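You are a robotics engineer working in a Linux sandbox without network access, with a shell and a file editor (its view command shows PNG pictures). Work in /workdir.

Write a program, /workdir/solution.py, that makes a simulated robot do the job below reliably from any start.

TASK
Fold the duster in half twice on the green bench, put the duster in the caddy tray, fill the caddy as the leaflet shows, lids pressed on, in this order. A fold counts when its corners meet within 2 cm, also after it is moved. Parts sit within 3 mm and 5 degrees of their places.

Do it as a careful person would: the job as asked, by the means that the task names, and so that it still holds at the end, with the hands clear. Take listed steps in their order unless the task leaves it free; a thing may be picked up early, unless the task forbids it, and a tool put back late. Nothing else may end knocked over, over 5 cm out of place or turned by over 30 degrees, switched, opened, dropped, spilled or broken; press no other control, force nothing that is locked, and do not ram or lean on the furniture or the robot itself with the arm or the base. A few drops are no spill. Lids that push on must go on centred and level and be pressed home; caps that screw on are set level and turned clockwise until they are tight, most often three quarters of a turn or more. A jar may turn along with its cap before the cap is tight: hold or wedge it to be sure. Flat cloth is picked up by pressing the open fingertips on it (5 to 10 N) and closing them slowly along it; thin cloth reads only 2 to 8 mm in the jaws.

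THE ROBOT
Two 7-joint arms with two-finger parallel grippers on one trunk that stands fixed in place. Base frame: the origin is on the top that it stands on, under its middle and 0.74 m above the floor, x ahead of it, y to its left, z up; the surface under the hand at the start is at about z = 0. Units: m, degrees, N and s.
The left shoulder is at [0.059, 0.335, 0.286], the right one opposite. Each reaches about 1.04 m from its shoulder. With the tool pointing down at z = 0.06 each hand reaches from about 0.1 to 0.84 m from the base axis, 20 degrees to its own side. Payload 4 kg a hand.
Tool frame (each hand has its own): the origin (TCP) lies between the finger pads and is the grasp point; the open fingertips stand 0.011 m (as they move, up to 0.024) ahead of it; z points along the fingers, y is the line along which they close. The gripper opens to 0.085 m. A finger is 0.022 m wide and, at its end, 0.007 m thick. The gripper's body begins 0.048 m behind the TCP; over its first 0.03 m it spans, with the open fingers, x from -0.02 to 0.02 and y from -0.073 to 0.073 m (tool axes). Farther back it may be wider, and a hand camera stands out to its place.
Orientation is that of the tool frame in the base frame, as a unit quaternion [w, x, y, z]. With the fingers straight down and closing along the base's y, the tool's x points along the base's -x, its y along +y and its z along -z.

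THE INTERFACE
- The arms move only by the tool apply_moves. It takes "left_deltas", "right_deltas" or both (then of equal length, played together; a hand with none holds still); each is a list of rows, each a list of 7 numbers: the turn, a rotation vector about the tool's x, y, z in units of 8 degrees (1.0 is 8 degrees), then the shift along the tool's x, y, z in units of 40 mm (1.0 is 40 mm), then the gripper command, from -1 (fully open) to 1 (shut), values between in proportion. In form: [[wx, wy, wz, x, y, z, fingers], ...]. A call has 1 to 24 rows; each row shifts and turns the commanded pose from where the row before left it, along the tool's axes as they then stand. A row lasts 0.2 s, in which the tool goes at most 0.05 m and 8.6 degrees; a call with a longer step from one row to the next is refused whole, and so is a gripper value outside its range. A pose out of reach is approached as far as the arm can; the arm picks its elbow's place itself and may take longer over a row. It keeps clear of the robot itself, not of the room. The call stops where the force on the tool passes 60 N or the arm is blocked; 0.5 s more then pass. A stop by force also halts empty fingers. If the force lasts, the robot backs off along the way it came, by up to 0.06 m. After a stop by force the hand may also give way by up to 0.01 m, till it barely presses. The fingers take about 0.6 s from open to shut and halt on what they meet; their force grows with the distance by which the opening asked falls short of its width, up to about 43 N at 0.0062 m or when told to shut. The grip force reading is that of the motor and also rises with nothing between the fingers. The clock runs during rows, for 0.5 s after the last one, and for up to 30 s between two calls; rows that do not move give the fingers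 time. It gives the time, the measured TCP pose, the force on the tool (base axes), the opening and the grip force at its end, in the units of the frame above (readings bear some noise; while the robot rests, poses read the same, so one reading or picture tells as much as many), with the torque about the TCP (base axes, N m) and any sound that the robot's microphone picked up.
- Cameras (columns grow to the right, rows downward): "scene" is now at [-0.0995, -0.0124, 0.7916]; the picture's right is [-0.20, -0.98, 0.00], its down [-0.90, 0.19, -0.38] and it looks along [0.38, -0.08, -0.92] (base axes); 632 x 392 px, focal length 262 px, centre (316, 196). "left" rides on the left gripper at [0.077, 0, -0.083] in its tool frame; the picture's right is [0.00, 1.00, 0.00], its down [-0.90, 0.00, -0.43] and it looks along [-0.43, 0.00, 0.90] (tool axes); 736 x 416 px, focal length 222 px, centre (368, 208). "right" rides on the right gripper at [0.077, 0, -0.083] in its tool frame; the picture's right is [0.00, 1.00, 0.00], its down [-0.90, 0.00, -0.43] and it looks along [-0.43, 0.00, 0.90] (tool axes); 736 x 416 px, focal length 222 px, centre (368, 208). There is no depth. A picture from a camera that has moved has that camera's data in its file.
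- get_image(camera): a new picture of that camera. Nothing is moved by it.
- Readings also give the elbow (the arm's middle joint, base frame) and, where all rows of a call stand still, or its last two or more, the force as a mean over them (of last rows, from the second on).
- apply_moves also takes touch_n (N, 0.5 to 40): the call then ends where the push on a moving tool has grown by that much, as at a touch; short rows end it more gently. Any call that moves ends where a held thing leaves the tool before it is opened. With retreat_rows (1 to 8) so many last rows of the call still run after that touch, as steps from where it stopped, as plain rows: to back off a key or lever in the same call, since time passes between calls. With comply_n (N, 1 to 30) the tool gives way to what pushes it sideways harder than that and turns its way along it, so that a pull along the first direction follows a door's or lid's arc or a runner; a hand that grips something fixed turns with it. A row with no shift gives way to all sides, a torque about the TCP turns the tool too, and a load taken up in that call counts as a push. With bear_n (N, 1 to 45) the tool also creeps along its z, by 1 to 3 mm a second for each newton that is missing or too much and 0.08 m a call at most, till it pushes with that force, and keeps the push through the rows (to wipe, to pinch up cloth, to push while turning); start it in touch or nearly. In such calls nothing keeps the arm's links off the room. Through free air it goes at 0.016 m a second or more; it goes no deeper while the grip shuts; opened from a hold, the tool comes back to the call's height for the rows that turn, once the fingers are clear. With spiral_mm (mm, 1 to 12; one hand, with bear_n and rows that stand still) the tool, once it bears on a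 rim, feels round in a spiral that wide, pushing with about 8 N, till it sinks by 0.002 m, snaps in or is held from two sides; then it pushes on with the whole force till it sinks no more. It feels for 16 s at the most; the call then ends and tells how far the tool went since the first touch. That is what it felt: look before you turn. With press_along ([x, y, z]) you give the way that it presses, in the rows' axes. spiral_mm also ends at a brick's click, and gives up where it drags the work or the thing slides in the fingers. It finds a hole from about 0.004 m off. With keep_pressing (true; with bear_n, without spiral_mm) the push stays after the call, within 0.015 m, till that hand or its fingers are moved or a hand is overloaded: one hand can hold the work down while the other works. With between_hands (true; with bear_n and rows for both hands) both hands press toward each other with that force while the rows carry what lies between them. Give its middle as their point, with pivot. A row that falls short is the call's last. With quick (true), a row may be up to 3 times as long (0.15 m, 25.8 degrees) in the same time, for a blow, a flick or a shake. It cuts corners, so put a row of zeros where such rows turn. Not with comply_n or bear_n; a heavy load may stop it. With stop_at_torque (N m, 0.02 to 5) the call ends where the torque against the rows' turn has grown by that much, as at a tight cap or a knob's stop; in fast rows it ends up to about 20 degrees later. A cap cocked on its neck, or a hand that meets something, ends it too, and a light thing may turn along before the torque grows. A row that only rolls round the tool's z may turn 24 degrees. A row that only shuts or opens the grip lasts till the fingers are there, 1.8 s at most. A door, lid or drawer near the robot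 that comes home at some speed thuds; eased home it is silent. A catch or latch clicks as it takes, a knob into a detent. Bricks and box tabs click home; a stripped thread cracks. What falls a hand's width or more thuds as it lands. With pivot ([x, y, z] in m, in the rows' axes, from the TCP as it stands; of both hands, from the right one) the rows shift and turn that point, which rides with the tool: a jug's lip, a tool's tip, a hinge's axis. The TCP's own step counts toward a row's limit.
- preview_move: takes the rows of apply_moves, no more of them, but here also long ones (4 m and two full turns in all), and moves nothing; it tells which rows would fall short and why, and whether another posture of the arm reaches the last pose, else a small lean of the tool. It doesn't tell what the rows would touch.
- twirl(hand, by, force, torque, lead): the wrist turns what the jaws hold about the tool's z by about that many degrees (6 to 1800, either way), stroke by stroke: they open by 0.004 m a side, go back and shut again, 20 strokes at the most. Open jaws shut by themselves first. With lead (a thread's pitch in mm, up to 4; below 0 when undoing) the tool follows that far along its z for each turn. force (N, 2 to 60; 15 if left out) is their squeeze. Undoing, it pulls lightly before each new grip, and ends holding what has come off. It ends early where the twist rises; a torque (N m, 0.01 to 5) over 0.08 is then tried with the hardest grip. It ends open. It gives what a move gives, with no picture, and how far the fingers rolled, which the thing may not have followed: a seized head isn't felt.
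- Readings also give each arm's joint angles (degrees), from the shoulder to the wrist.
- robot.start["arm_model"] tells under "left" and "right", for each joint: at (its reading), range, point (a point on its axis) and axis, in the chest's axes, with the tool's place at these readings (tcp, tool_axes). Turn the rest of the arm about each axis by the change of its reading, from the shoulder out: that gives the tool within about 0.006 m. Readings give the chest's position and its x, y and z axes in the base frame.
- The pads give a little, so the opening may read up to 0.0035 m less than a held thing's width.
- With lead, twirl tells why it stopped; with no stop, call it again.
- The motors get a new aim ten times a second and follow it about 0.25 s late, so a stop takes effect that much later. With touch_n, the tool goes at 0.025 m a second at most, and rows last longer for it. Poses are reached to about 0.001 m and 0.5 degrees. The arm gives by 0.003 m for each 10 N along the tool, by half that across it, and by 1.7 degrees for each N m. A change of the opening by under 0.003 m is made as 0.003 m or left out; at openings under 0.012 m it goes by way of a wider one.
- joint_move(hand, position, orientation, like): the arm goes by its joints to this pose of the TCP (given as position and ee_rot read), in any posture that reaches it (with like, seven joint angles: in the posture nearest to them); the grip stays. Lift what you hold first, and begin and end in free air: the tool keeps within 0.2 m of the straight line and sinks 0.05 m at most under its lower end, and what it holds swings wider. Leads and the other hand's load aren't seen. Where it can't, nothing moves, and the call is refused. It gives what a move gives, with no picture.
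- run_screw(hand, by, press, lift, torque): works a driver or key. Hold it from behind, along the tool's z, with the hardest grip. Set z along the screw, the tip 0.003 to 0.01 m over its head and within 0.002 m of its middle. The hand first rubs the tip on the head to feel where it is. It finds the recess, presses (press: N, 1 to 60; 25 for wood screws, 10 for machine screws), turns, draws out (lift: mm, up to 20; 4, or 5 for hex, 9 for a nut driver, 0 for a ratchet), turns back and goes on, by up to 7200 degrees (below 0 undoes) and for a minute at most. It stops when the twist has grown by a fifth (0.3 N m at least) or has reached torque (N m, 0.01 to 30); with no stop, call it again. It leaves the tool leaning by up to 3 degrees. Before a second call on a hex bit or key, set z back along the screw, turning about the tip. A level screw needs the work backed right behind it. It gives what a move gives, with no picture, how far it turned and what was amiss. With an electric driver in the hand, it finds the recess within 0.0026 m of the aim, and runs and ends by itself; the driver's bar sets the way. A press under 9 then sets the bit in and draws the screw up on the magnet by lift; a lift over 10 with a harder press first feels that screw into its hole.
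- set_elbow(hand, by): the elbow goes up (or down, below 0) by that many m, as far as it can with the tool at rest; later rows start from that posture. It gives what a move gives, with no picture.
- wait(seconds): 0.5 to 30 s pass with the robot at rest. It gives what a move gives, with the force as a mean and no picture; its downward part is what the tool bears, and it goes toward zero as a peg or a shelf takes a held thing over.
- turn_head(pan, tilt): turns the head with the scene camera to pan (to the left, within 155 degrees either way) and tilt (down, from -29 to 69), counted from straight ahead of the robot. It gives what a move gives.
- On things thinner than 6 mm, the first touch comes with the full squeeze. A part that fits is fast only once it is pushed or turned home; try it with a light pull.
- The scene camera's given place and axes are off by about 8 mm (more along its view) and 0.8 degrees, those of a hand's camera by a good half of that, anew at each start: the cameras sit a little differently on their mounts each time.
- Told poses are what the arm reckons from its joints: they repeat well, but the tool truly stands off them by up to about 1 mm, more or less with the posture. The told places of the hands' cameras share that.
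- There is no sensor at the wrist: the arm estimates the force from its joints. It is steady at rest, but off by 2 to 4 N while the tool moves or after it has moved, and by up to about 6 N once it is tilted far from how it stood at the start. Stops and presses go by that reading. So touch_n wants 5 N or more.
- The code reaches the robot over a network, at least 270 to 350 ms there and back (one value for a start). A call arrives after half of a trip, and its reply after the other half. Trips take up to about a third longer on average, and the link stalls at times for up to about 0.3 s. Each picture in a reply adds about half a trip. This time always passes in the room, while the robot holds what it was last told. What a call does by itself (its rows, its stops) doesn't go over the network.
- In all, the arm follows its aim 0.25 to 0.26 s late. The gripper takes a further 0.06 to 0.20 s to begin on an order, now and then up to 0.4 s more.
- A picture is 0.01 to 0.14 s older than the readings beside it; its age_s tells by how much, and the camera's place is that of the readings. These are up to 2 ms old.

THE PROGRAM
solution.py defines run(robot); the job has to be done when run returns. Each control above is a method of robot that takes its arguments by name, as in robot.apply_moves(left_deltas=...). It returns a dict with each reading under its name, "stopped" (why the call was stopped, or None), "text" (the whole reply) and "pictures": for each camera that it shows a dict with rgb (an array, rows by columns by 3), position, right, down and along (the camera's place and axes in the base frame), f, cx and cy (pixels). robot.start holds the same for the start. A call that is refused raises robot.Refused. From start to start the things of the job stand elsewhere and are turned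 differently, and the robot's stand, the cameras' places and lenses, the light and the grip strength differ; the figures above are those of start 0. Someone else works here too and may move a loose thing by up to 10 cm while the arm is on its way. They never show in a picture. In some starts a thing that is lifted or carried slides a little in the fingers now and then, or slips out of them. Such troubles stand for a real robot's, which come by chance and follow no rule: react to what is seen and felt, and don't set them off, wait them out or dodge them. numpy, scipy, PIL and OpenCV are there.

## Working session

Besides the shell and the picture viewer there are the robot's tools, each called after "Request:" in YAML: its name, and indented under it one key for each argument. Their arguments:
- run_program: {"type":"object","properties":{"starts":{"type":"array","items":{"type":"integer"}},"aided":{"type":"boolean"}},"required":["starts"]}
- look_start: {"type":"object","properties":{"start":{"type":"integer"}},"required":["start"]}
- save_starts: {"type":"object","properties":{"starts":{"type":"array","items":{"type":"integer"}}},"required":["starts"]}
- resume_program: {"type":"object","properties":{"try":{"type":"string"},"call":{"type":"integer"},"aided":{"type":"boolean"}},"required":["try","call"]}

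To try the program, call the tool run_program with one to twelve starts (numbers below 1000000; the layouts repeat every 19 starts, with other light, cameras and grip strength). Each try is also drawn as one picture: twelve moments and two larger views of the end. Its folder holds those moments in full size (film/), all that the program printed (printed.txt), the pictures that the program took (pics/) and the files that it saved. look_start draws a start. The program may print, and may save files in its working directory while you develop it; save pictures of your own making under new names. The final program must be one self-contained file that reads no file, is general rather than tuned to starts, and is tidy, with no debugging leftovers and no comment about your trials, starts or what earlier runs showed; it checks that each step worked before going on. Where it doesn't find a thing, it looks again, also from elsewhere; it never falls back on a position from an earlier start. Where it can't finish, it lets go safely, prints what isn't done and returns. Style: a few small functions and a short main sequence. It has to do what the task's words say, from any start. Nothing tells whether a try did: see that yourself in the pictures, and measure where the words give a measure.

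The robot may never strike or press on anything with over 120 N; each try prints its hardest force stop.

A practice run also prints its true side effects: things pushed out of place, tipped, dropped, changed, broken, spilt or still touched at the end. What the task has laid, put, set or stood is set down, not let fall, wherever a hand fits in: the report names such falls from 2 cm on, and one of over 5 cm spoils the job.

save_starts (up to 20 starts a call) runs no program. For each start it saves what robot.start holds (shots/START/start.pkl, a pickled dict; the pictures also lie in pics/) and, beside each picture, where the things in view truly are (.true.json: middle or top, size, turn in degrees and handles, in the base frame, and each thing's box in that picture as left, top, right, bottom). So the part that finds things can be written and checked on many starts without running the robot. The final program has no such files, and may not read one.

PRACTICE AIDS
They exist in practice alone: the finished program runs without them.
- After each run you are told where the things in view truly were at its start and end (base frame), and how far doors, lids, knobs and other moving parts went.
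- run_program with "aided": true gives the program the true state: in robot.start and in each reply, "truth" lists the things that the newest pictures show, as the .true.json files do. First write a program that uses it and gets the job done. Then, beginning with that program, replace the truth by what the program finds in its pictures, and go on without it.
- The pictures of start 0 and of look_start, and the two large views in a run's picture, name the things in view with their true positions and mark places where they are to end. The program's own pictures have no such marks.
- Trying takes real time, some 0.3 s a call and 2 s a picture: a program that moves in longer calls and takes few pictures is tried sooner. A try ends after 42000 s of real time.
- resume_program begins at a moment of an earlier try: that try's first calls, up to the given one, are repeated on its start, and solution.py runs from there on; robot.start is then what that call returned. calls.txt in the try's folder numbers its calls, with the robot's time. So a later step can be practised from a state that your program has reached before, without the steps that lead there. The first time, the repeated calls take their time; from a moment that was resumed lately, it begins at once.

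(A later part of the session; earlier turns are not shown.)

```bash
cd /workdir; ls; ls runs | tail -15; wc -l src/*; cat src/85_cloth.py
```

```text
__pycache__
calls.pkl
dev
pics
runs
shots
solution.py
src
start0
v
034_start259
034_start263
034_start265
035_start190
035_start191
035_start193
035_start194
035_start195
035_start196
035_start197
035_start198
035_start199
035_start200
035_start201
035_start203
  119 src/10_geom.py
  117 src/20_arm.py
  247 src/30_rig.py
  122 src/40_see.py
  141 src/45_shape.py
   82 src/50_caddy.py
  156 src/55_parts.py
  134 src/60_plan.py
  151 src/70_fill.py
  185 src/80_cloth_see.py
  403 src/85_cloth.py
   68 src/90_main.py
 1925 total


# ---------------------------------------------------------------- handling the duster

TRAY = np.array([0, 0.079, 0.018])    # the middle of the tray's floor on the caddy


def beside(rig, x, y):
    """A place on the bench: x ahead of the robot, y to the left of the caddy's middle."""
    return np.array([x, rig.room.board[1, 3] + y, 0])


def over_tray(rig, points):
    return (np.abs(apply(inv(rig.room.caddy), points) - TRAY)[..., :2] < 0.108).all()


def stand_back(rig, y):
    rig.travel("right", pose(apply(rig.room.board, (-0.04, y, 0.2)), downward(-120)))


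def stand_aside(rig):
    rig.travel("left", pose(beside(rig, 0.42, 0.5) + 0.25 * Z, downward(250, 25)))


def overview(rig, middle):
    """Look at the whole duster from two places above it."""
    stand_back(rig, min(0.05, middle[1] - rig.room.board[1, 3] - 0.33))
    rig.jaws({"left": FULL_OPEN})
    for _ in range(3):
        spots = [level(middle, 0.25) + (-0.025, y, 0) for y in (-0.06, 0.06)]
        pictures = []
        for spot in sorted(spots, key=lambda spot: norm(spot - rig.tool("left")[:3, 3])):
            rig.travel("left", pose(spot.clip((0.3, -1, 0), (0.48, 1, 1)), downward(200, -15)))
            pictures.append(look(rig, "left"))
        view = TopView(pictures, middle)
        if over_tray(rig, view.middle):
            view = TopView(pictures, middle, height=0.022)
        if view.whole:
            return view
        middle = view.middle
    raise Trouble("the duster is partly hidden")


def holding(rig, holds, square=False):
    """Poses for a series of holds. The hands keep their slants, so they do not twist the cloth that they grip."""
    stances, shortfall = rig.stances(holds, square)
    if shortfall > 0.015:
        raise NoRoom("the hands have no room there")
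    return stances


def upright(rig, tips, yaws, square=False):
    """The poses that put the fingertips of the left hand, or of both, on these points from above."""
    return holding(rig, [{hand: (tip, yaw, 0, 0) for hand, tip, yaw in zip(HANDS, tips, yaws)}], square)[0]


def abreast(middle, height, line, close, tilt=0):
    """A hold for both hands at the ends of a line from the right one to the left one. Close together, both cameras stand outside.

    A tilt moves the wrists to the right of that line."""
    left, right = level(middle, height) + np.outer([0.5, -0.5], line)
    if close:
        return {"left": (left, bearing(line) + 180, 6, -tilt), "right": (right, bearing(line), 6, tilt)}
    return {"left": (left, bearing(line) + 180, 3, -tilt), "right": (right, bearing(line) + 180, -3, -tilt)}


def tips_of(rig, hands=HANDS):
    return np.array([apply(rig.tool(h), Z * fingertip(0)) for h in hands])


def carry(rig, stances, speed=0.1):
    """Move through these poses, and make sure that the cloth is still held."""
    rig.glide({h: [s[h] for s in stances] for h in stances[0]}, speed)
    if min(rig.width(h) for h in stances[0]) < 0.0008:
        raise Trouble("the duster is not in the fingers")


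def come_down(rig, view, grips, onward, opening):
    """Bring the fingertips down on the cloth, unless it has moved since it was seen."""
    low = {h: shifted(f, Z * (0.005 + 0.011 * abs(f[2, 0]))) for h, f in grips.items()}
    rig.jaws(dict.fromkeys(grips, min(opening, 0.025)))
    apart = {h: 0.03 * unit(level(f[:3, 3] - np.mean(list(grips.values()), axis=0)[:3, 3])) for h, f in grips.items()}
    rig.line_up({h: [shifted(low[h], 0.05 * Z + apart[h]), low[h], *(s[h] for s in onward)] for h in grips})
    hand = min(grips)
    close = TopView([look(rig, hand)], apply(grips[hand], Z * fingertip(0)), 0.04)
    agreement = np.mean((view.at(view.mask, close.points(np.argwhere(close.seen))) > 0.5) == close.mask[close.seen])
    log('  agree', round(agreement, 2))
    if agreement < 0.75:
        raise Trouble("the duster has moved")
    rig.jaws(dict.fromkeys(grips, opening))
    rig.glide({h: [low[h] @ pose(Z * (fingertip(0) - fingertip(opening)))] for h in grips}, 0.08)


def rub(rig, hands, opening, force, goals=None):
    """Press the fingertips on the cloth and close or open them slowly along it; the hands may meanwhile move to given poses."""
    start, count = rig.command(hands[0]), round(abs(rig.opening[hands[0]] - opening) / 0.0045)
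    rig.opening.update(dict.fromkeys(hands, opening))
    rows = {h: np.c_[np.zeros((count + 4, 6)), np.pad(np.linspace(start, rig.command(h), count), (3, 1), "edge")] for h in hands}
    for hand in goals or ():
        move = inv(rig.tool(hand)) @ goals[hand]
        rows[hand][4:-1, :6] = np.r_[Rotation.from_matrix(move[:3, :3]).as_rotvec(degrees=True) / 8, move[:3, 3] / 0.04] / (count - 1)
    with suppress(Slipped):    # layers that shift between the fingers
        rig.play(rows, bear_n=force)


def shut_on(rig, hands, force, goals=None):
    rub(rig, hands, 0, force, goals)
    rig.play(dict.fromkeys(hands, [[0] * 6 + [1]]))
    log('  shut', rig.robot.n, [(rig.width(h), round(angle_between(rig.tool(h)[:3, 2], -Z))) for h in hands])
    if min(rig.width(h) for h in hands) < 0.0008:
        raise Trouble("the fingers closed on nothing")


def on_top(rig, hands, force):
    """The reading at which hands that now touch nothing will press with this force."""
    return force + max(0, *(-rig.force(h) @ rig.tool(h)[:3, 2] for h in hands))


def pinch(rig, view, grips, onward):
    """Bring the open fingertips down to the cloth and take hold of it."""
    come_down(rig, view, grips, onward, 0.045)
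    shut_on(rig, list(grips), 8)
    cnote(rig, 'pinched', grips)


def release(rig, stances, opening=0.016):
    """Open the fingers a little and move them off the cloth through these poses."""
    rig.jaws(dict.fromkeys(stances[0], opening), 3)
    try:
        rig.glide({h: [s[h] for s in stances] for h in stances[0]}, 0.05)
    except Slipped:    # cloth that still leant on a finger
        rig.glide({h: [s[h] for s in stances[-2:]] for h in stances[0]}, 0.05)


def stepped(stance, *steps):
    return [{hand: shifted(frame, step) for hand, frame in stance.items()} for step in steps]


def drag_along(rig, view, spot, goal):
    """Press the shut fingertips on the cloth and draw it along the bench."""
    yaw = (bearing(spot - view.middle) - 35) % 180 + 125
    start, end = (upright(rig, [level(p, 0.001)], [yaw]) for p in (spot, goal))
    come_down(rig, view, start, [end], 0)
    rig.play({"left": [[0] * 6 + [1]] * 6}, bear_n=8)
    rig.glide({"left": [end["left"]]}, 0.09, bear_n=8)
    cnote(rig, 'slid', ['left'])
    rig.glide({"left": [shifted(rig.tool("left"), 0.07 * Z)]}, 0.08)
    return level(goal) + 0.13 * unit(level(view.middle - goal))


def draw_out(rig, view):
    """Draw the duster along by a corner, which pulls out what lies loose. A heap is drawn away from the robot."""
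    moves = []
    for goal in (beside(rig, *place) for place in ((0.65, 0.35), (0.65, 0.56), (0.28, 0.56), (0.26, 0.35), (0.28, 0.23), (0.42, 0.23))):
        furthest = view.corner_towards(unit(level(goal - view.middle)))
        for corner, worth in [(c, 1 + 0.6 * c.hemmed) for c in view.corners] + [(furthest, 0.3)]:
            way = level(goal - corner.point)
            outward = np.interp(angle_between(way, corner.point - view.middle), [50 + 30 * view.heaped, 90], [1, 0])
            gain = 50 + np.maximum(-view.folds() @ unit(way), 0).sum() + 300 * view.heaped * unit(way)[0]
            moves.append((worth * outward * gain * min(norm(way), 0.24), corner, goal))
    for _, corner, goal in sorted(moves, key=lambda move: -move[0])[:12]:
        spot = corner.point + 0.014 * unit(corner.sides.sum(axis=0))
        if ground(rig, spot[None])[0] == 0:
            with suppress(NoRoom):
                log('  drag', mm(corner.point[:2] - beside(rig, 0, 0)[:2]), mm(goal[:2] - beside(rig, 0, 0)[:2]))
                return drag_along(rig, view, spot, goal)
    raise NoRoom("the duster is out of reach")


def hang(rig, view):
    """Lift the duster where the fingers have most room, till it falls open, and trail it onto the bench."""
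    spots = view.points(np.argwhere(grown(view.mask, -12))[::50])
    spot = spots[np.argmax(rig.gaps(spots[:, None] * [1, 1, 0] + 0.05 * Z, 0).clip(max=0.045) - 0.02 * norm(beside(rig, 0.3, 0.4) - spots))]
    spot = level(spot, ground(rig, spot[None])[0] + 0.04)
    trail = [(beside(rig, x, 0.42) + z * Z, 270, 0, 0) for x, z in ((0.28, 0.38), (0.29, 0.33), (0.54, 0.04), (0.57, 0.012))]
    above, *moves = (holding(rig, [{"left": hold}])[0] for hold in [(spot, 200, 0, 0), (level(spot, 0.15), 200, 0, 0), *trail])
    rig.jaws({"left": 0.035})
    rig.travel("left", above["left"], *(move["left"] for move in moves))
    rig.glide({"left": [shifted(above["left"], -0.055 * Z)]}, 0.015, touch_n=6)
    shut_on(rig, ["left"], 7)
    log('ACT H' + mm([rig.width('left') * 10]))
    carry(rig, moves[:2], 0.15)
    carry(rig, moves[2:], 0.12)
    release(rig, stepped(moves[-1], 0.06 * Z), 0.025)
    return beside(rig, 0.44, 0.42)


def edge_pairs(view, fussy):
    """Pairs of corners or of other points on one edge, for the left and the right hand. The best come first."""
    ends, pairs = [c for c in view.corners if c.hemmed], []
    if not (fussy and view.heaped):
        ends += view.hem_ends()
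    for left, right in itertools.permutations(ends, 2):
        line, whole = left.point - right.point, left.hemmed and right.hemmed
        (a, a_in), (b, b_in) = left.sides_by(-line), right.sides_by(line)
        if (0.115 + 0.015 * fussy < norm(line) < 0.31 and -10 < bearing(line) < 150 and max(angle_between([a, -b], -line)) < 40
                and a_in @ b_in > 0 and (whole or view.one_hem(left.point, right.point))):
            if (plain := view.plain(left, a, a_in) and view.plain(right, b, b_in)) or not fussy:
                pairs.append((abs(bearing(line) - 90) / 100 - 0.2 * a_in[0] - 2 * plain - whole - 6 * norm(line), left, right))
    return [pair[1:] for pair in sorted(pairs, key=lambda pair: pair[0])[:10]]


def stretch(rig, held, widest):
    """Part the hands until the cloth between them is taut; gives a span that is just short of that."""
    if not rig.glide({h: [frame] for h, frame in held(widest).items()}, 0.02, touch_n=7):
        return widest
    span = norm(np.subtract(*tips_of(rig))) - 0.008
    carry(rig, [held(span)])
    return span


def smooth_out(rig, way):
    """Open the pinches on the bench, so that the fingertips wipe them flat."""
    rub(rig, HANDS, 0.045, on_top(rig, HANDS, 4), {h: shifted(rig.tool(h), 0.022 * way) for h in HANDS})
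    with suppress(Slipped):
        rig.glide({h: [shifted(rig.tool(h), 0.02 * Z)] for h in HANDS}, 0.05)
    rig.glide({h: [raised(rig.tool(h), 0.085)] for h in HANDS}, 0.08)


def spread(rig, view, left, right):
    """Hang the duster up by two points near one edge, and lay it out flat. At the end the hands go back, so that the edge falls forward."""
    line = left.point - right.point
    sides = np.array([left.sides_by(-line), right.sides_by(line)])
    tips = np.array([level(left.point), level(right.point)]) + 0.02 * sides[:, 0] + 0.045 * sides[:, 1]
    whole, close, first = left.hemmed and right.hemmed, norm(tips[0] - tips[1]) < 0.125, norm(tips[0] - tips[1])
    first, widest = np.clip(first, 0.15 * whole, 0.244), 0.244
    yaws = np.array([bearing(line) + (bearing(side) - bearing(line) + 90) % 180 + 90 for side in sides[:, 0]]) - [0, 180 * close]
    way = heading(5) * np.sign(np.cross(line, sides[:, 1].sum(axis=0))[2])
    start = np.minimum(beside(rig, 0.44, 0.455), (1, 0.305, 0)) - 0.195 * way

    def held(span, *path):
        return holding(rig, [abreast(start + gone * way, height, span * heading(95), close) for gone, height in path], square=len(path) > 1)

    def top(span):
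        return held(span, (0, 0.282))[0]

    def down(span):
        return [*(held(span, point)[0] for point in ((0.005, 0.242), (0.04, 0.217), (0.08, 0.187))),
                *held(span, (0.235, 0.055), (0.275, 0.042), (0.272, 0.03), (0.247, 0.006), (0.269, 0.006))]

    midway = holding(rig, [abreast((tips.mean(axis=0) + start) / 2, 0.19, first * unit(unit(line) + Y), close)])[0]
    up = [upright(rig, tips + 0.04 * Z, yaws), midway, top(first)]
    onward = [*up, top(widest), *down(widest)]
    pinch(rig, view, upright(rig, tips, yaws, square=True), onward)
    log('ACT', ('S' if whole else f's{first * 100:.0f}') + f"{'+' if way[0] > 0 else '-'}" + mm([rig.width(h) * 10 for h in HANDS]))
    carry(rig, up, 0.12)
    span = stretch(rig, top, widest) if first < widest - 0.01 else widest
    cnote(rig, f'up {first:.3f} {span:.3f} {way[0]:.0f}', HANDS)
    carry(rig, down(span)[:-1])
    smooth_out(rig, way)
    return start + 0.2 * way


def halving(rig, tips, end, angle):
    """Poses that grip the cloth at both ends of a line across its middle, lift it, lay it down on its side, and leave it.

    It lands at a slant and is dragged to its end, so that its layers stay taut."""
    middle, line, back = tips.mean(axis=0), tips[0] - tips[1], heading(angle + 90)
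    start, close, turned = end + 0.19 * back, norm(line) < 0.135, norm(line) * heading(angle)
    trail = (0.19, 0.165, 17), (0.18, 0.142, 17), (0.125, 0.12, 17), (0.095, 0.096, 25), (0.04, 0.04, 35), (0, 0.013, 35)
    path = [(middle, 0, line, 0), (middle, 0.05, line, 0), ((middle + start) / 2, 0.17, line, 8),
            (start, 0.17, norm(line) * unit(line + turned), 17), *((end + left * back, height, turned, tilt) for left, height, tilt in trail)]
    grips, *moves = holding(rig, [abreast(*place, close, tilt) for *place, tilt in path], square=True)
    log('  leans', [round(np.degrees(np.arcsin(f[:3, 2] @ unit(line)))) for f in grips.values()])
    return grips, moves[:4], moves[4:], stepped(moves[-1], -0.022 * back, 0.02 * Z - 0.022 * back, 0.06 * Z)


def lay(rig, up, down, off):
    carry(rig, up)
    cnote(rig, 'hung', HANDS)
    carry(rig, down, 0.08)
    cnote(rig, 'laid', HANDS)
    release(rig, off)


def fold_once(rig, view):
    """Fold the duster in half: pick it up by both ends of its middle line, and lay it down on its side."""
    ends, end = view.middle_line, np.minimum(beside(rig, 0.425, 0.4), (1, 0.243, 0))
    grips, up, down, off = halving(rig, ends + np.outer([-0.02, 0.02], unit(ends[0] - ends[1])), end, 45)
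    pinch(rig, view, grips, up + down + off)
    lay(rig, up, down, off)
    return end + 0.06 * heading(120)


def take_both_layers(rig, grips):
    """Pinch the doubled duster at its crease, and lift that to raise both layers into a ridge for the other hand."""
    for hand, opening, least, forces in (("right", 0.045, 0.0022, (7, 10, 10)), ("left", 0.04, 0.0031, (5, 8, 10))):
        for force in forces:
            rig.jaws({hand: opening})
            if hand == "left":
                for mover, height in (("right", 0.03), ("right", 0.003), ("left", 0.005)):
                    rig.glide({mover: [shifted(grips[mover], height * Z)]}, 0.05)
            shut_on(rig, [hand], force := on_top(rig, [hand], force))
            if rig.width(hand) >= least:
                break
            log('ACT regrip' + hand[0])
            rub(rig, [hand], opening, force)
            rig.glide({hand: [shifted(grips[hand], (0.04 if hand == "left" else 0.006) * Z)]}, 0.05)
        else:
            raise Trouble("the fingers hold only one layer of the duster")
    cnote(rig, 'pinched', HANDS)


def fold_again(rig, view):
    """Fold the doubled duster across."""
    ends = (view.quad + np.roll(view.quad, -1, axis=0))[np.argsort(view.size)[2:]] / 2
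    ends, end = ends[np.argsort(ends @ view.folds().sum(axis=0))], beside(rig, (rig.room.board[0, 3] + 0.39) / 2, 0.31)
    grips, up, down, off = halving(rig, ends + np.outer([-0.025, 0.012], unit(ends[0] - ends[1])), end, 88)
    come_down(rig, view, grips, up + down + off, 0.045)
    rig.glide({"left": [shifted(rig.tool("left"), 0.04 * Z)]}, 0.08)
    take_both_layers(rig, grips)
    lay(rig, up, down, off)
    return end + 0.06 * heading(170)


def stow(rig, view):
    """Draw the folded duster into the tray by the corner at which all its layers are joined."""
    corner = view.quad[np.argmax(view.quad @ view.folds().sum(axis=0))]
    way = unit(level(corner - view.middle))

    def held(point, height, angle, tilt):
        return {"right": (level(point, height), angle + 270, 0, -tilt)}

    path = (-0.1, 0.175, 0.09, -70, 20), (-0.08, 0.072, 0.09, -62, 25), (0.002, 0.031, 0.06, -34, 28), (0.05, 0.022, 0.031, -38, 25)
    grip, shut, *moves = holding(rig, [held(corner - 0.009 * way, 0, bearing(way), 5), held(corner - 0.027 * way, 0.005, bearing(way), 15),
                                       held(corner, 0.03, bearing(way), 15),
                                       *(held(apply(rig.room.caddy, (x, y, 0)), *rest) for x, y, *rest in path)], square=True)
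    off = stepped(moves[-1], 0.008 * heading(-45), 0.012 * heading(-45) + 0.02 * Z, 0.06 * Z)
    stand_aside(rig)
    come_down(rig, view, grip, moves + off, 0.042)
    shut_on(rig, ["right"], 5, shut)
    carry(rig, moves[:3], 0.08)
    carry(rig, moves[3:], 0.07)
    cnote(rig, 'laid', ["right"], 'right')
    release(rig, off)
    return apply(rig.room.caddy, TRAY)


def put_down(rig):
    """Lower whatever the fingers still hold, and let go of it."""
    with suppress(Trouble):
        if hands := [h for h in HANDS if rig.opening[h] == 0 and rig.width(h) > 0.0008]:
            if (drop := tips_of(rig, hands)[:, 2].min() - 0.012) > 0.003:
                rig.glide({h: [shifted(rig.tool(h), -drop * Z)] for h in hands}, 0.025, touch_n=6)
    for hand in HANDS:
        let_go(rig, hand)


def loosen(rig, view, stuck):
    """Get the duster to lie more open than it does. Where the last step was of no use, try other means."""
    if ground(rig, view.middle[None])[0] == 0 and stuck < 2:
        for pair in edge_pairs(view, fussy=not stuck):
            try:
                return spread(rig, view, *pair)
            except NoRoom as why:
                log('ACT n' + str(why)[4:5])
        with suppress(NoRoom):
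            return draw_out(rig, view)
    with suppress(NoRoom):
        return hang(rig, view)
    return draw_out(rig, view)


def advance(rig, view, stuck, fussy):
    """Take the next step with the duster, going by how it lies. Gives where it should be afterwards."""
    if ground(rig, view.middle[None])[0] == 0:
        with suppress(NoRoom):
            if view.layers == 4:
                return stow(rig, view)
            if view.layers == 2:
                return fold_again(rig, view)
            if view.middle_line is not None and sum(corner.hemmed for corner in view.corners) >= 4 * fussy:
                return fold_once(rig, view)
    return loosen(rig, view, stuck)


def spot_duster(rig):
    """Roughly where the duster is, by the head's camera."""
    for pan in (None, 25, -25, 60, -60):
        if pan:
            rig.state = rig.robot.turn_head(pan=pan, tilt=66)
        with suppress(Trouble):
            return TopView([look(rig, "scene")], beside(rig, 0.42, 0.1), 0.65).middle
    raise Trouble("the duster is not in view")


def do_duster(rig, middle):
    """Spread the duster, fold it twice and put it in the tray; what is seen to have gone wrong is done again."""
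    area = stuck = flat = 0
    for _ in range(30):
        try:
            middle, view = None, overview(rig, spot_duster(rig) if middle is None else middle)
            vnote(rig, view)
            if view.layers == 4 and over_tray(rig, view.quad):
                return
            middle, flat = view.middle, flat + (view.middle_line is not None)
            stuck = (stuck + 1) % 3 if area - 0.01 < view.area < min(area + 0.005, 0.65 * SIDE ** 2) else 0
            area, middle = view.area, advance(rig, view, stuck, fussy=flat % 5 != 4)
        except Trouble as trouble:
            log('TROUBLE', trouble)
            print(f"duster: {trouble}; trying again")
            put_down(rig)
    raise Trouble("the duster is not folded and in the tray")
```

```bash
cd /workdir; cat dev/exp17.py; cat src/90_main.py
```

```text
import os
S=int(os.getcwd().split('start')[-1].split('_')[0]) if 'start' in os.getcwd() else 0
VAR=dict(zip([190,191,193,194,195,196,197,198,199,200,201,203],
  [dict(o=o,tent=t,extra=e,order=k) for o,t,e,k in [(.06,1,2,'BAC'),(.06,1,2,'CAB'),(.06,1,2,'BCA'),(.06,1,1,'CBA'),(.06,0,2,'BAC'),(.06,0,2,'CAB'),(.06,0,1,'BCA'),(.075,1,2,'CBA'),(.075,1,2,'BAC'),(.075,0,2,'CAB'),(.075,0,2,'BCA'),(.075,0,1,'CBA')]])).get(S,dict(o=.06,tent=1,extra=0,order='BAC'))
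def trail_of(k,L):
    return dict(A=[(0.19,L+.022,17),(0.18,L-.001,17),(0.125,L-.023,17),(0.095,L-.047,25),(0.04,0.04,35),(0,0.013,35)],
                B=[(0.19,L+.022,17),(0.188,L+.005,17),(0.125,L-.012,17),(0.095,L-.028,25),(0.04,0.05,35),(0,0.013,35)],
                C=[(0.19,L+.022,17),(0.188,L+.004,17),(0.15,L-.004,17),(0.115,L-.03,25),(0.06,0.035,35),(0.03,0.015,35),(0,0.013,35)])[k]
def halving2(rig,tips,end,angle,k,L):
    middle, line, back = tips.mean(axis=0), tips[0] - tips[1], heading(angle + 90)
    start, close, turned = end + 0.19 * back, norm(line) < 0.135, norm(line) * heading(angle)
    path = [(middle, 0, line, 0), (middle, 0.05, line, 0), ((middle + start) / 2, 0.17, line, 8),
            (start, 0.17, norm(line) * unit(line + turned), 17), *((end + left * back, height, turned, tilt) for left, height, tilt in trail_of(k,L))]
    grips, *moves = holding(rig, [abreast(*place, close, tilt) for *place, tilt in path], square=True)
    d=VAR['o']/2
    return grips, moves[:4], moves[4:], stepped(moves[-1], -d * back, 0.02 * Z - d * back, 0.06 * Z)
def fold_again(rig, view):
    ends = (view.quad + np.roll(view.quad, -1, axis=0))[np.argsort(view.size)[2:]] / 2
    ends, end = ends[np.argsort(ends @ view.folds().sum(axis=0))], beside(rig, (rig.room.board[0, 3] + 0.39) / 2, 0.31)
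    tips=ends + np.outer([-0.025, 0.012], unit(ends[0] - ends[1])); o=VAR['o']; L=.143-(o-.04)/2
    plans={}
    for k in VAR['order']:
        with suppress(NoRoom): plans[k]=halving2(rig,tips,end,88,k,L)
    log('ACT',''.join(plans)+str(VAR))
    grips, up, down, off = next(iter(plans.values()))
    come_down(rig, view, grips, up + down + off, o)
    if VAR['tent']:
        rig.glide({"left": [shifted(rig.tool("left"), 0.04 * Z)]}, 0.08)
        shut_on(rig,['right'],on_top(rig,['right'],7))
        for mover, height in (("right", 0.03), ("right", 0.003), ("left", 0.005)):
            rig.glide({mover: [shifted(grips[mover], height * Z) @ pose(Z*(fingertip(0)-fingertip(o))*(mover=='left'))]}, 0.05)
        shut_on(rig,['left'],on_top(rig,['left'],5))
    else: shut_on(rig,list(HANDS),on_top(rig,HANDS,6))
    cnote(rig,'pinched',HANDS)
    for i,(k,(g,u,down,off)) in enumerate(plans.items()):
        carry(rig,u if i==0 else [{h:shifted(down[0][h],.07*heading(-2)) for h in HANDS},down[0]])
        cnote(rig,'hung '+k,HANDS); carry(rig,down,.08); cnote(rig,'laid '+k,HANDS)
    release(rig,off); EX['n']=99
    return end + 0.06 * heading(170)
EX={'n':0,'extra':0}
_advance=advance
def advance(rig,view,stuck,fussy):
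    EX['n']+=1
    if EX['n']>8: raise SystemExit
    if view.layers is None and view.area>.7*SIDE**2 and EX['extra']<VAR['extra']:
        EX['extra']+=1; q=view.quad[[2,3,1,0] if EX['extra']==1 else [1,0,2,3]]
        return spread(rig,view,*[Corner(q[i],unit([q[1-i]-q[i],q[i+2]-q[i]]),True) for i in (0,1)])
    return _advance(rig,view,stuck,False)
def fill_caddy(rig): pass
_run=run
def run(robot):
    with suppress(SystemExit): _run(robot)


# ---------------------------------------------------------------- the job

def spot_caddy(rig):
    """Roughly where the caddy is, by the head's camera."""
    for pan in (None, -20, 20, -55, 55):
        if pan:
            rig.state = rig.robot.turn_head(pan=pan, tilt=66)
        with suppress(Trouble):
            return search_station([look(rig, "scene")], (0.42, -0.1, 0), 0.3, 0.012)
    raise Trouble("the caddy is not in view")


def take_bearings(rig, hand, doubt):
    """Look at the caddy from several sides, to learn where it is and how the hand's camera sits. Gives the pictures."""
    for lower in (0, 0.015, -0.02):
        pictures, tools = zip(*[(view(rig, hand, np.subtract(place, (0, 0, lower, 0, 0))), rig.tool(hand)) for place in SURVEY[hand]])
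        with suppress(Trouble):
            if doubt > 0.01:
                rig.room.caddy = search_station(pictures, rig.room.caddy[:3, 3], 0.04, 0.004)
            calibrate(rig, hand, pictures, tools, doubt)
            return pictures
    raise Trouble(f"the caddy is not clearly seen by the {hand} hand")


def look_round(rig):
    """Find the caddy, the leaflet and the parts. Gives where the duster is."""
    caddy = spot_caddy(rig)
    rig.room, rig.parts = Room(caddy, caddy), leaflet_parts()
    duster = spot_duster(rig)
    rig.glide({h: [pose(level(rig.tool(h)[:3, 3], 0.24), downward())] for h in HANDS})
    rig.travel("left", pose(beside(rig, 0.4, 0.5) + 0.2 * Z, downward(0, -15)))
    pictures = take_bearings(rig, "right", 0.02)
    find_leaflet(rig.room, pictures)
    survey(rig, rig.parts, pictures)
    stand_back(rig, -0.3)
    take_bearings(rig, "left", 0.0005)
    rig.travel("left", pose(level(duster, 0.25) - 0.06 * Y, downward(200, -15)))
    return duster


def fill_caddy(rig):
    """Put every part in its place, in the leaflet's order."""
    stand_aside(rig)
    survey(rig, rig.parts)
    for part in rig.parts:
        fit_part(rig, part)
    pictures = [view(rig, HAND, place) for place in SURVEY[HAND]]
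    track_caddy(rig, pictures)
    for part in rig.parts[2:]:
        frame, quality = refine(part, rig.room.caddy @ part.home, pictures, (0.002,) * 3 + (0.05,) * 3)
        note(rig, 'final ' + part.name, part, frame, quality, rig.room.caddy @ part.home)


def run(robot):
    robot = Spy(robot)  #dev
    rig, left_to_do = Rig(robot), "fold the duster and put it in the tray, fill the caddy"
    try:
        do_duster(rig, look_round(rig))
        left_to_do = "fill the caddy"
        fill_caddy(rig)
        print("The duster lies folded in the tray and the caddy is filled.")
    except Trouble as trouble:
        log('END', trouble)
        put_down(rig)
        print(f"Not done: {left_to_do} ({trouble}).")
    except Exception: import traceback; log('CRASH', traceback.format_exc())  #dev
```

```bash
cd /workdir; cat src/30_rig.py; cat dev/notes.py
```

```text
class Rig:
    """The robot with what it knows of its surroundings: it plans, moves and looks."""

    def __init__(self, robot):
        self.robot, self.state = robot, robot.start
        self.arms = {h: Arm(robot.start["arm_model"][h], robot.start["chest position"]) for h in HANDS}
        self.opening = dict.fromkeys(HANDS, FULL_OPEN)      # the opening last asked for
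        self.mount = {}                                     # corrections before and after a camera's told place
        self.white = {}                                     # each camera's white balance
        self.room, self.parts, self.heard = None, [], []

    def tool(self, hand):
        w, x, y, z = self.state[hand + "_ee_rot"]
        return pose(self.state[hand + "_position"], Rotation.from_quat([x, y, z, w]).as_matrix())

    def joints(self, hand):
        return np.radians(self.state[hand + "_joint angles"])

    def width(self, hand):
        return self.state[hand + "_grip_width"]

    def force(self, hand):
        return np.array(self.state[hand + "_wrist_force"])

    # planning

    def body(self, hand, q):
        tool, points, _ = self.arms[hand].forward(q)
        return arm_balls(points[:, [1, 3, 5]], tool, hand_balls(self.opening[hand]))

    def gaps(self, centres, radii, ignore=()):
        """Smallest gap from sets of balls to the room and the loose things."""
        distances = [self.room.distance(centres)]
        for part in self.parts:
            if part.frame is not None and part not in ignore:
                distances.append(part.shape.solids[0].distance(apply(inv(part.frame), centres)))
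        return (np.min(distances, axis=0) - radii).min(axis=-1)

    def own_gaps(self, centres, radii):
        """Smallest gap from an arm to both shoulder columns and to itself."""
        columns = np.array([self.arms[h].points[1] - Z * z for h in HANDS for z in np.arange(0, 0.29, 0.04)])
        return np.minimum(ball_gap(centres[:, 11:], radii[11:], columns, np.full(len(columns), 0.056)),
                          ball_gap(centres[:, 21:], radii[21:], centres[:, :7], np.full(7, 0.055)))

    def clearance(self, hand, q, ignore=()):
        """Smallest gap to the room, the loose things and the robot itself, per posture. Parts or hands may be ignored."""
        centres, radii = self.body(hand, q)
        gaps, other = [self.gaps(centres, radii, ignore), self.own_gaps(centres, radii)], HANDS[hand == "left"]
        if other not in ignore:
            gaps.append(ball_gap(centres, radii + 0.01, *self.body(other, self.joints(other)[None])))
        return np.min(gaps, axis=0)

    def stances(self, holds, square):
        """Poses for a series of holds, each of which gives per hand the place of the shut fingertips, yaw, lean and roll.

        As far as reach and room demand, a hand leans and rolls further, by the same all through; a square hand only leans.
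        Also gives the worst shortfall, in metres."""
        hands, shut = list(holds[0]), hand_balls(0.02)[hand_balls(0.02)[:, 2] < -0.015]

        def poses(extra):
            return [np.array([pose(tip, downward(yaw, lean + more[0], roll + more[1])) @ pose(-Z * fingertip(0))
                              for tip, yaw, lean, roll in (hold[hand] for hold in holds)])
                    for hand, more in zip(hands, extra.reshape(-1, 2) * [1, not square])]

        def shortfalls(extra):
            bodies, short = [], []
            for hand, tools in zip(hands, poses(extra)):
                joints = self.arms[hand].elbow_up(tools)
                centres, radii = arm_balls(joints, tools, shut)
                span = norm(joints[:, 2] - joints[:, 0])
                short += [span - 0.68, 0.31 - span, 0.012 - (self.room.distance(centres) - radii).min(axis=1)]
                bodies += [centres, radii]
            return np.maximum(short + ([0.03 - ball_gap(*bodies)] if len(hands) > 1 else []), 0).ravel()

        extra = optimize.least_squares(lambda x: np.r_[x, 5000 * shortfalls(x)], np.zeros(2 * len(hands)), max_nfev=40).x
        return [dict(zip(hands, frames)) for frames in zip(*poses(extra))], shortfalls(extra).max()

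    def follow(self, hand, q, rows, gap, ignore=()):
        """Trace rows from each posture; gives the postures on the way and the joint slack (below 0: no good)."""
        arm, trace, fine = self.arms[hand], [q], np.ones(len(q), bool)
        for frame in rows[1:]:
            q = q.copy()
            if fine.any():
                q[fine], fine[fine] = arm.solve(frame, q[fine], 6)
            fine &= np.abs(q - trace[-1]).max(axis=1) < 0.45
            trace.append(q)
        trace, ramp = np.stack(trace, axis=1), 0.003 * (np.arange(len(rows)) - 2)
        slack = np.where(fine, arm.slack(trace[:, 1:]).min(axis=1), -1)
        for i in np.flatnonzero(slack > 0):
            gaps = self.clearance(hand, trace[i], ignore)
            if (gaps < np.minimum(gap, np.minimum(gaps[0] + ramp, max(gaps[-1], 0.007) + ramp[::-1]))).any():
                slack[i] = -1
        return trace, slack

    def traces(self, hand, rows, ignore=()):
        """The ways in which the arm can play these rows, best first, and their merits."""
        arm, q = self.arms[hand], self.arms[hand].postures(rows[0])
        q = q[(arm.slack(q) > 0) & (self.clearance(hand, q, ignore) > 0.002)] if len(q) else q
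        if len(q) == 0:
            return q[:, None], []
        trace, slack = self.follow(hand, q, rows, -0.002, ignore)
        elbows = arm.forward(trace.reshape(-1, 7))[1][:, 3].reshape(len(q), -1, 3)
        merit = (np.minimum(slack, 20) + 40 * elbows[:, 0, 2] + 400 * self.room.distance(elbows).min(axis=1).clip(max=0.125)
                 - 3 * np.abs(q - self.joints(hand)).max(axis=1))
        order = [i for i in np.argsort(-merit) if slack[i] > 0]
        return trace[order], merit[order]

    def way(self, hand, frames, ignore=()):
        """A clear way to the first pose, in a posture from which straight moves lead through the others, or None.

        It has three parts: straight legs, postures to swing through, and straight legs again."""
        here, q, work = self.tool(hand), self.joints(hand)[None], rough_rows(frames)[0]
        for top in (0, 0.1, 0.135, 0.17, 0.22):
            legs = [raised(here, top), raised(frames[0], top), frames[0]]
            trace, slack = self.follow(hand, q, rough_rows([here, *legs])[0], 0.012)
            if slack[0] > 0 and self.follow(hand, trace[:, -1], work, -0.002, ignore)[1][0] > 2:
                return legs, [], []
        for start, end in ((0.15, 0.15), (0.15, 0), (0, 0.15), (0.25, 0.15)):
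            trace, slack = self.follow(hand, q, rough_rows([here, raised(here, start)])[0], 0.012)
            goals = self.traces(hand, rough_rows([raised(frames[0], end), *frames])[0], ignore)[0][:, 0]
            if (slack[0] > 0 or start == 0) and (swings := self.swing_route(hand, trace[0, -1], goals)):
                return [raised(here, start)], swings, [raised(frames[0], end), frames[0]]
        return None

    def paired_postures(self, paths):
        """Postures from which both arms can play their paths together without meeting."""
        options = [self.traces(h, rows, ignore=HANDS) for h, rows in zip(HANDS, rough_rows(*(paths[h] for h in HANDS)))]
        bodies = [[self.body(h, trace[::2]) for trace in traces[:20]] for h, (traces, _) in zip(HANDS, options)]
        best, chosen = -np.inf, None
        for (i, left), (j, right) in itertools.product(*map(enumerate, bodies)):
            merit = options[0][1][i] + options[1][1][j]
            if merit + 30 > best and (gap := ball_gap(*left, *right).min()) > 0.012 and merit + min(500 * gap, 30) > best:
                best, chosen = merit + min(500 * gap, 30), {"left": options[0][0][i, 0], "right": options[1][0][j, 0]}
        return chosen

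    def swing_route(self, hand, q, goals):
        """Postures, joined by clear joint moves, that lead from one to any of the goal postures."""
        if len(goals) == 0:
            return None
        arm, rng = self.arms[hand], np.random.default_rng(1)
        gaps = [self.clearance(hand, p[None])[0] for p in (q, goals[0])]

        def clear(a, b, margin):
            path = np.linspace(a, b, 3 + int(np.abs(b - a).max() / 0.06))
            away = np.minimum(np.abs(path - q).max(axis=1), np.abs(path[:, None] - np.array(goals)).max(axis=2).min(axis=1))
            return (self.clearance(hand, path) > np.minimum(margin, min(gaps) - 0.004 + 0.1 * away)).all()

        for goal in goals[:8]:
            if clear(q, goal, 0.025):
                return [goal]
        for margin, attempt in itertools.product((0.025, 0.008), range(0, 400, 2)):
            goal = goals[attempt // 2 % min(4, len(goals))]
            middle = (q + goal) / 2 + np.radians([0, -15, 0, -10, 0, 0, 0])
            vias = [np.clip(middle + side * (goal - q) + rng.normal(0, 0.15 + attempt / 500, 7), arm.low + 0.2, arm.high - 0.2)
                    for side in ([0] if attempt < 100 else [-0.4, 0.4])]
            if all(clear(a, b, margin) for a, b in zip([q, *vias], [*vias, goal])):
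                return [*vias, goal]
        return None

    # moving

    def command(self, hand):
        return 1 - 2 * self.opening[hand] / FULL_OPEN

    def play(self, rows, **options):
        """Run rows, and make sure that nothing cut them short but a touch or a seat that they felt for."""
        for first in range(0, len(next(iter(rows.values()))), 24):
            self.state = self.robot.apply_moves(
                **{h + "_deltas": np.asarray(r, float)[first:first + 24].tolist() for h, r in rows.items()}, **options)
            self.heard.append(str(self.state.get("heard")))
            stop = self.state["stopped"] or next((f"{k}: {v}" for k, v in self.state.items() if "out of reach" in k), None)
            if stop and ("as much as was asked" in stop or "it sank" in stop):
                return True
            if stop:
                raise (Slipped if "left the tool" in stop else Trouble)(stop)
        return False

    def glide(self, paths, speed=0.15, spin=30, **options):
        """Move hands together along straight legs, starting and ending gently. Tells whether a touch ended it."""
        frames = spaced([np.array([self.tool(h), *p]) for h, p in paths.items()], speed, spin, ease="touch_n" not in options)
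        rows = {}
        for hand, path in zip(paths, frames):
            steps = inv(path[:-1]) @ path[1:]
            rows[hand] = np.c_[Rotation.from_matrix(steps[:, :3, :3]).as_rotvec(degrees=True) / 8, steps[:, :3, 3] / 0.04,
                               np.full(len(steps), self.command(hand))]
        return self.play(rows, **options)

    def jaws(self, openings, rows=1, **options):
        """Bring the fingers to these openings, spread over so many rows."""
        moves = {}
        for hand, opening in openings.items():
            before = 1 - 2 * min(self.width(hand), FULL_OPEN) / FULL_OPEN
            self.opening[hand] = opening
            moves[hand] = np.c_[np.zeros((rows, 6)), np.linspace(before, self.command(hand), rows + 1)[1:].clip(-1, 1)]
        self.play(moves, **options)

    def swing(self, hand, goal):
        """Go to a posture by the joints, in pieces short enough to stay near the straight line."""
        q = self.joints(hand)
        tools = self.arms[hand].forward(np.linspace(q, goal, 15))[0]
        line = np.linspace(tools[0, :3, 3], tools[-1, :3, 3], 15)
        if norm(tools[:, :3, 3] - line).max() > 0.14 or tools[:, 2, 3].min() < line[:, 2].min() - 0.035:
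            self.swing(hand, (q + goal) / 2)
            return self.swing(hand, goal)
        x, y, z, w = Rotation.from_matrix(tools[-1, :3, :3]).as_quat().tolist()
        try:
            self.state = self.robot.joint_move(hand=hand, position=tools[-1, :3, 3].tolist(), orientation=[w, x, y, z],
                                               like=np.degrees(goal).tolist())
        except self.robot.Refused as refusal:
            raise Trouble(f"joint move refused: {refusal}") from None
        if self.state["stopped"]:
            raise Trouble(self.state["stopped"])

    def go(self, hand, way):
        before, swings, after = way
        if len(before) and np.abs(np.array(before) - self.tool(hand)).max() > 0.002:
            self.glide({hand: before}, 0.2, 40)
        for q in swings:
            self.swing(hand, q)
        if len(after):
            self.glide({hand: after}, 0.2, 40)

    def travel(self, hand, *frames, ignore=()):
        """Go through free air to the first pose, ready to go on through the others."""
        if not (way := self.way(hand, frames, ignore)):
            raise NoRoom(f"the {hand} arm has no clear way to {frames[0][:3, 3].round(2)}")
        self.go(hand, way)

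    def line_up(self, paths):
        """Bring one hand or both to the start of their paths."""
        if len(paths) == 1:
            return self.travel(*paths, *next(iter(paths.values())))
        goals = self.paired_postures(paths)
        for hand in HANDS:
            if not goals or not (swings := self.swing_route(hand, self.joints(hand), [goals[hand]])):
                raise NoRoom("the arms cannot work together there")
            self.go(hand, ([], swings, paths[hand][:1]))

    def settle(self, hand, frame, within=0.0005):
        """Take out what is left of the error after a move."""
        for _ in range(3):
            error = inv(self.tool(hand)) @ frame
            if norm(error[:3, 3]) < within and Rotation.from_matrix(error[:3, :3]).magnitude() < 12 * within:
                return
            self.glide({hand: [frame]}, 0.05, 15)


STARTS={0: [0.4246, 0.1769, 0.2967], 1: [0.4418, 0.1262, 0.2593], 2: [0.4563, 0.056, 0.2677], 3: [0.4394, 0.1358, 0.2863], 4: [0.4511, 0.089, 0.2742], 5: [0.4522, 0.0832, 0.3067], 6: [0.3758, 0.0249, 0.2672], 7: [0.4154, 0.1979, 0.2984], 8: [0.3738, 0.0318, 0.3255], 9: [0.4453, 0.1134, 0.2506], 10: [0.5443, 0.2646, 0.2614], 11: [0.4461, 0.1124, 0.2299], 12: [0.5435, 0.009, 0.3041], 13: [0.4335, 0.1531, 0.2801], 14: [0.5361, 0.0898, 0.2304], 15: [0.3685, 0.0771, 0.3325], 16: [0.4225, 0.181, 0.3017], 17: [0.4461, 0.1124, 0.2301], 18: [0.5351, 0.0937, 0.2929]}
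def which(rig): return min(STARTS,key=lambda s:norm(np.subtract(STARTS[s],rig.robot.start['left_position'])))
def mm(a): return str(np.round(np.array(a)*1000).astype(int).tolist()).replace(', ',',')
def tc(rig):
    t=true_things(rig,'duster') if rig.robot.truth else None
    return (np.array(t[0]['own_corners']),t[0]) if t else (None,None)
def cnote(rig,tag,hands,cam='left'):
    if not rig.robot.truth: return
    rig.robot.get_image(camera=cam); C,t=tc(rig)
    if C is None: return
    log('   ',tag,rig.robot.n,[rig.width(h) for h in hands],mm(C-tips_of(rig,list(hands))[0]*[1,1,0]))
def vnote(rig,view):
    C,t=tc(rig); s=''; layers=view.layers
    if C is not None:
        D=norm(C[:,None]-C); s=f"open {t['lies_open']} "
        if layers==2: s+='GAP '+mm([np.sort(D[i])[1] for i in (1,3)])+' z'+mm(C[:,2])
        elif layers==4 or D.max()<.08: s+='GAP '+mm(D.max())+' '+mm(C-C[2]*[1,1,0])
        elif t['lies_open']>.8: s+='off '+mm([norm((C-q)[:,:2]).min() for q in view.quad])+' z'+mm(C[:,2])+' '+''.join('h' if c.hemmed else '-' for c in view.corners)
        else: s+=' '.join(f"{np.argmin(norm(C-c.point))}{'h' if c.hemmed else '-'}{norm(C-c.point).min()*1000:.0f}" for c in view.corners)
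    log('VIEW',rig.robot.n,'t',round(rig.robot.t),'L',layers,mm(view.middle[:2]-[0,rig.room.board[1,3]]),*([mm(view.size),'bl',mm(view.blunt),'w',mm(view.waviness),'hem',mm(view.hem_depth())] if view.waviness<.03 else []),s)
def truth_of(rig,part,m):
    T=rig.robot.truth or []; T=T['things'] if isinstance(T,dict) else T
    T=[t for t in T if t['name'].split()[-1]==part.name.split()[-1] and t['name'].split()[0] in('small','polish','shine') and ('bottle' not in part.name or part.name in t['name'])]
    return min(T,key=lambda t:norm(m-t['centre'])) if T else None
def note(rig,tag,part,frame,q,ref):
    m=part.middle(frame); T=truth_of(rig,part,m)
    log(' ',tag,rig.robot.n,'q',round(q,2),'d',((m-part.middle(ref))*1000).round(1),'ang',round(angle_between(frame[:3,2],ref[:3,2]),1),*(['true-est',((T['centre']-m)*1000).round(1),'tilt',T['tilt']] if T else []))
```

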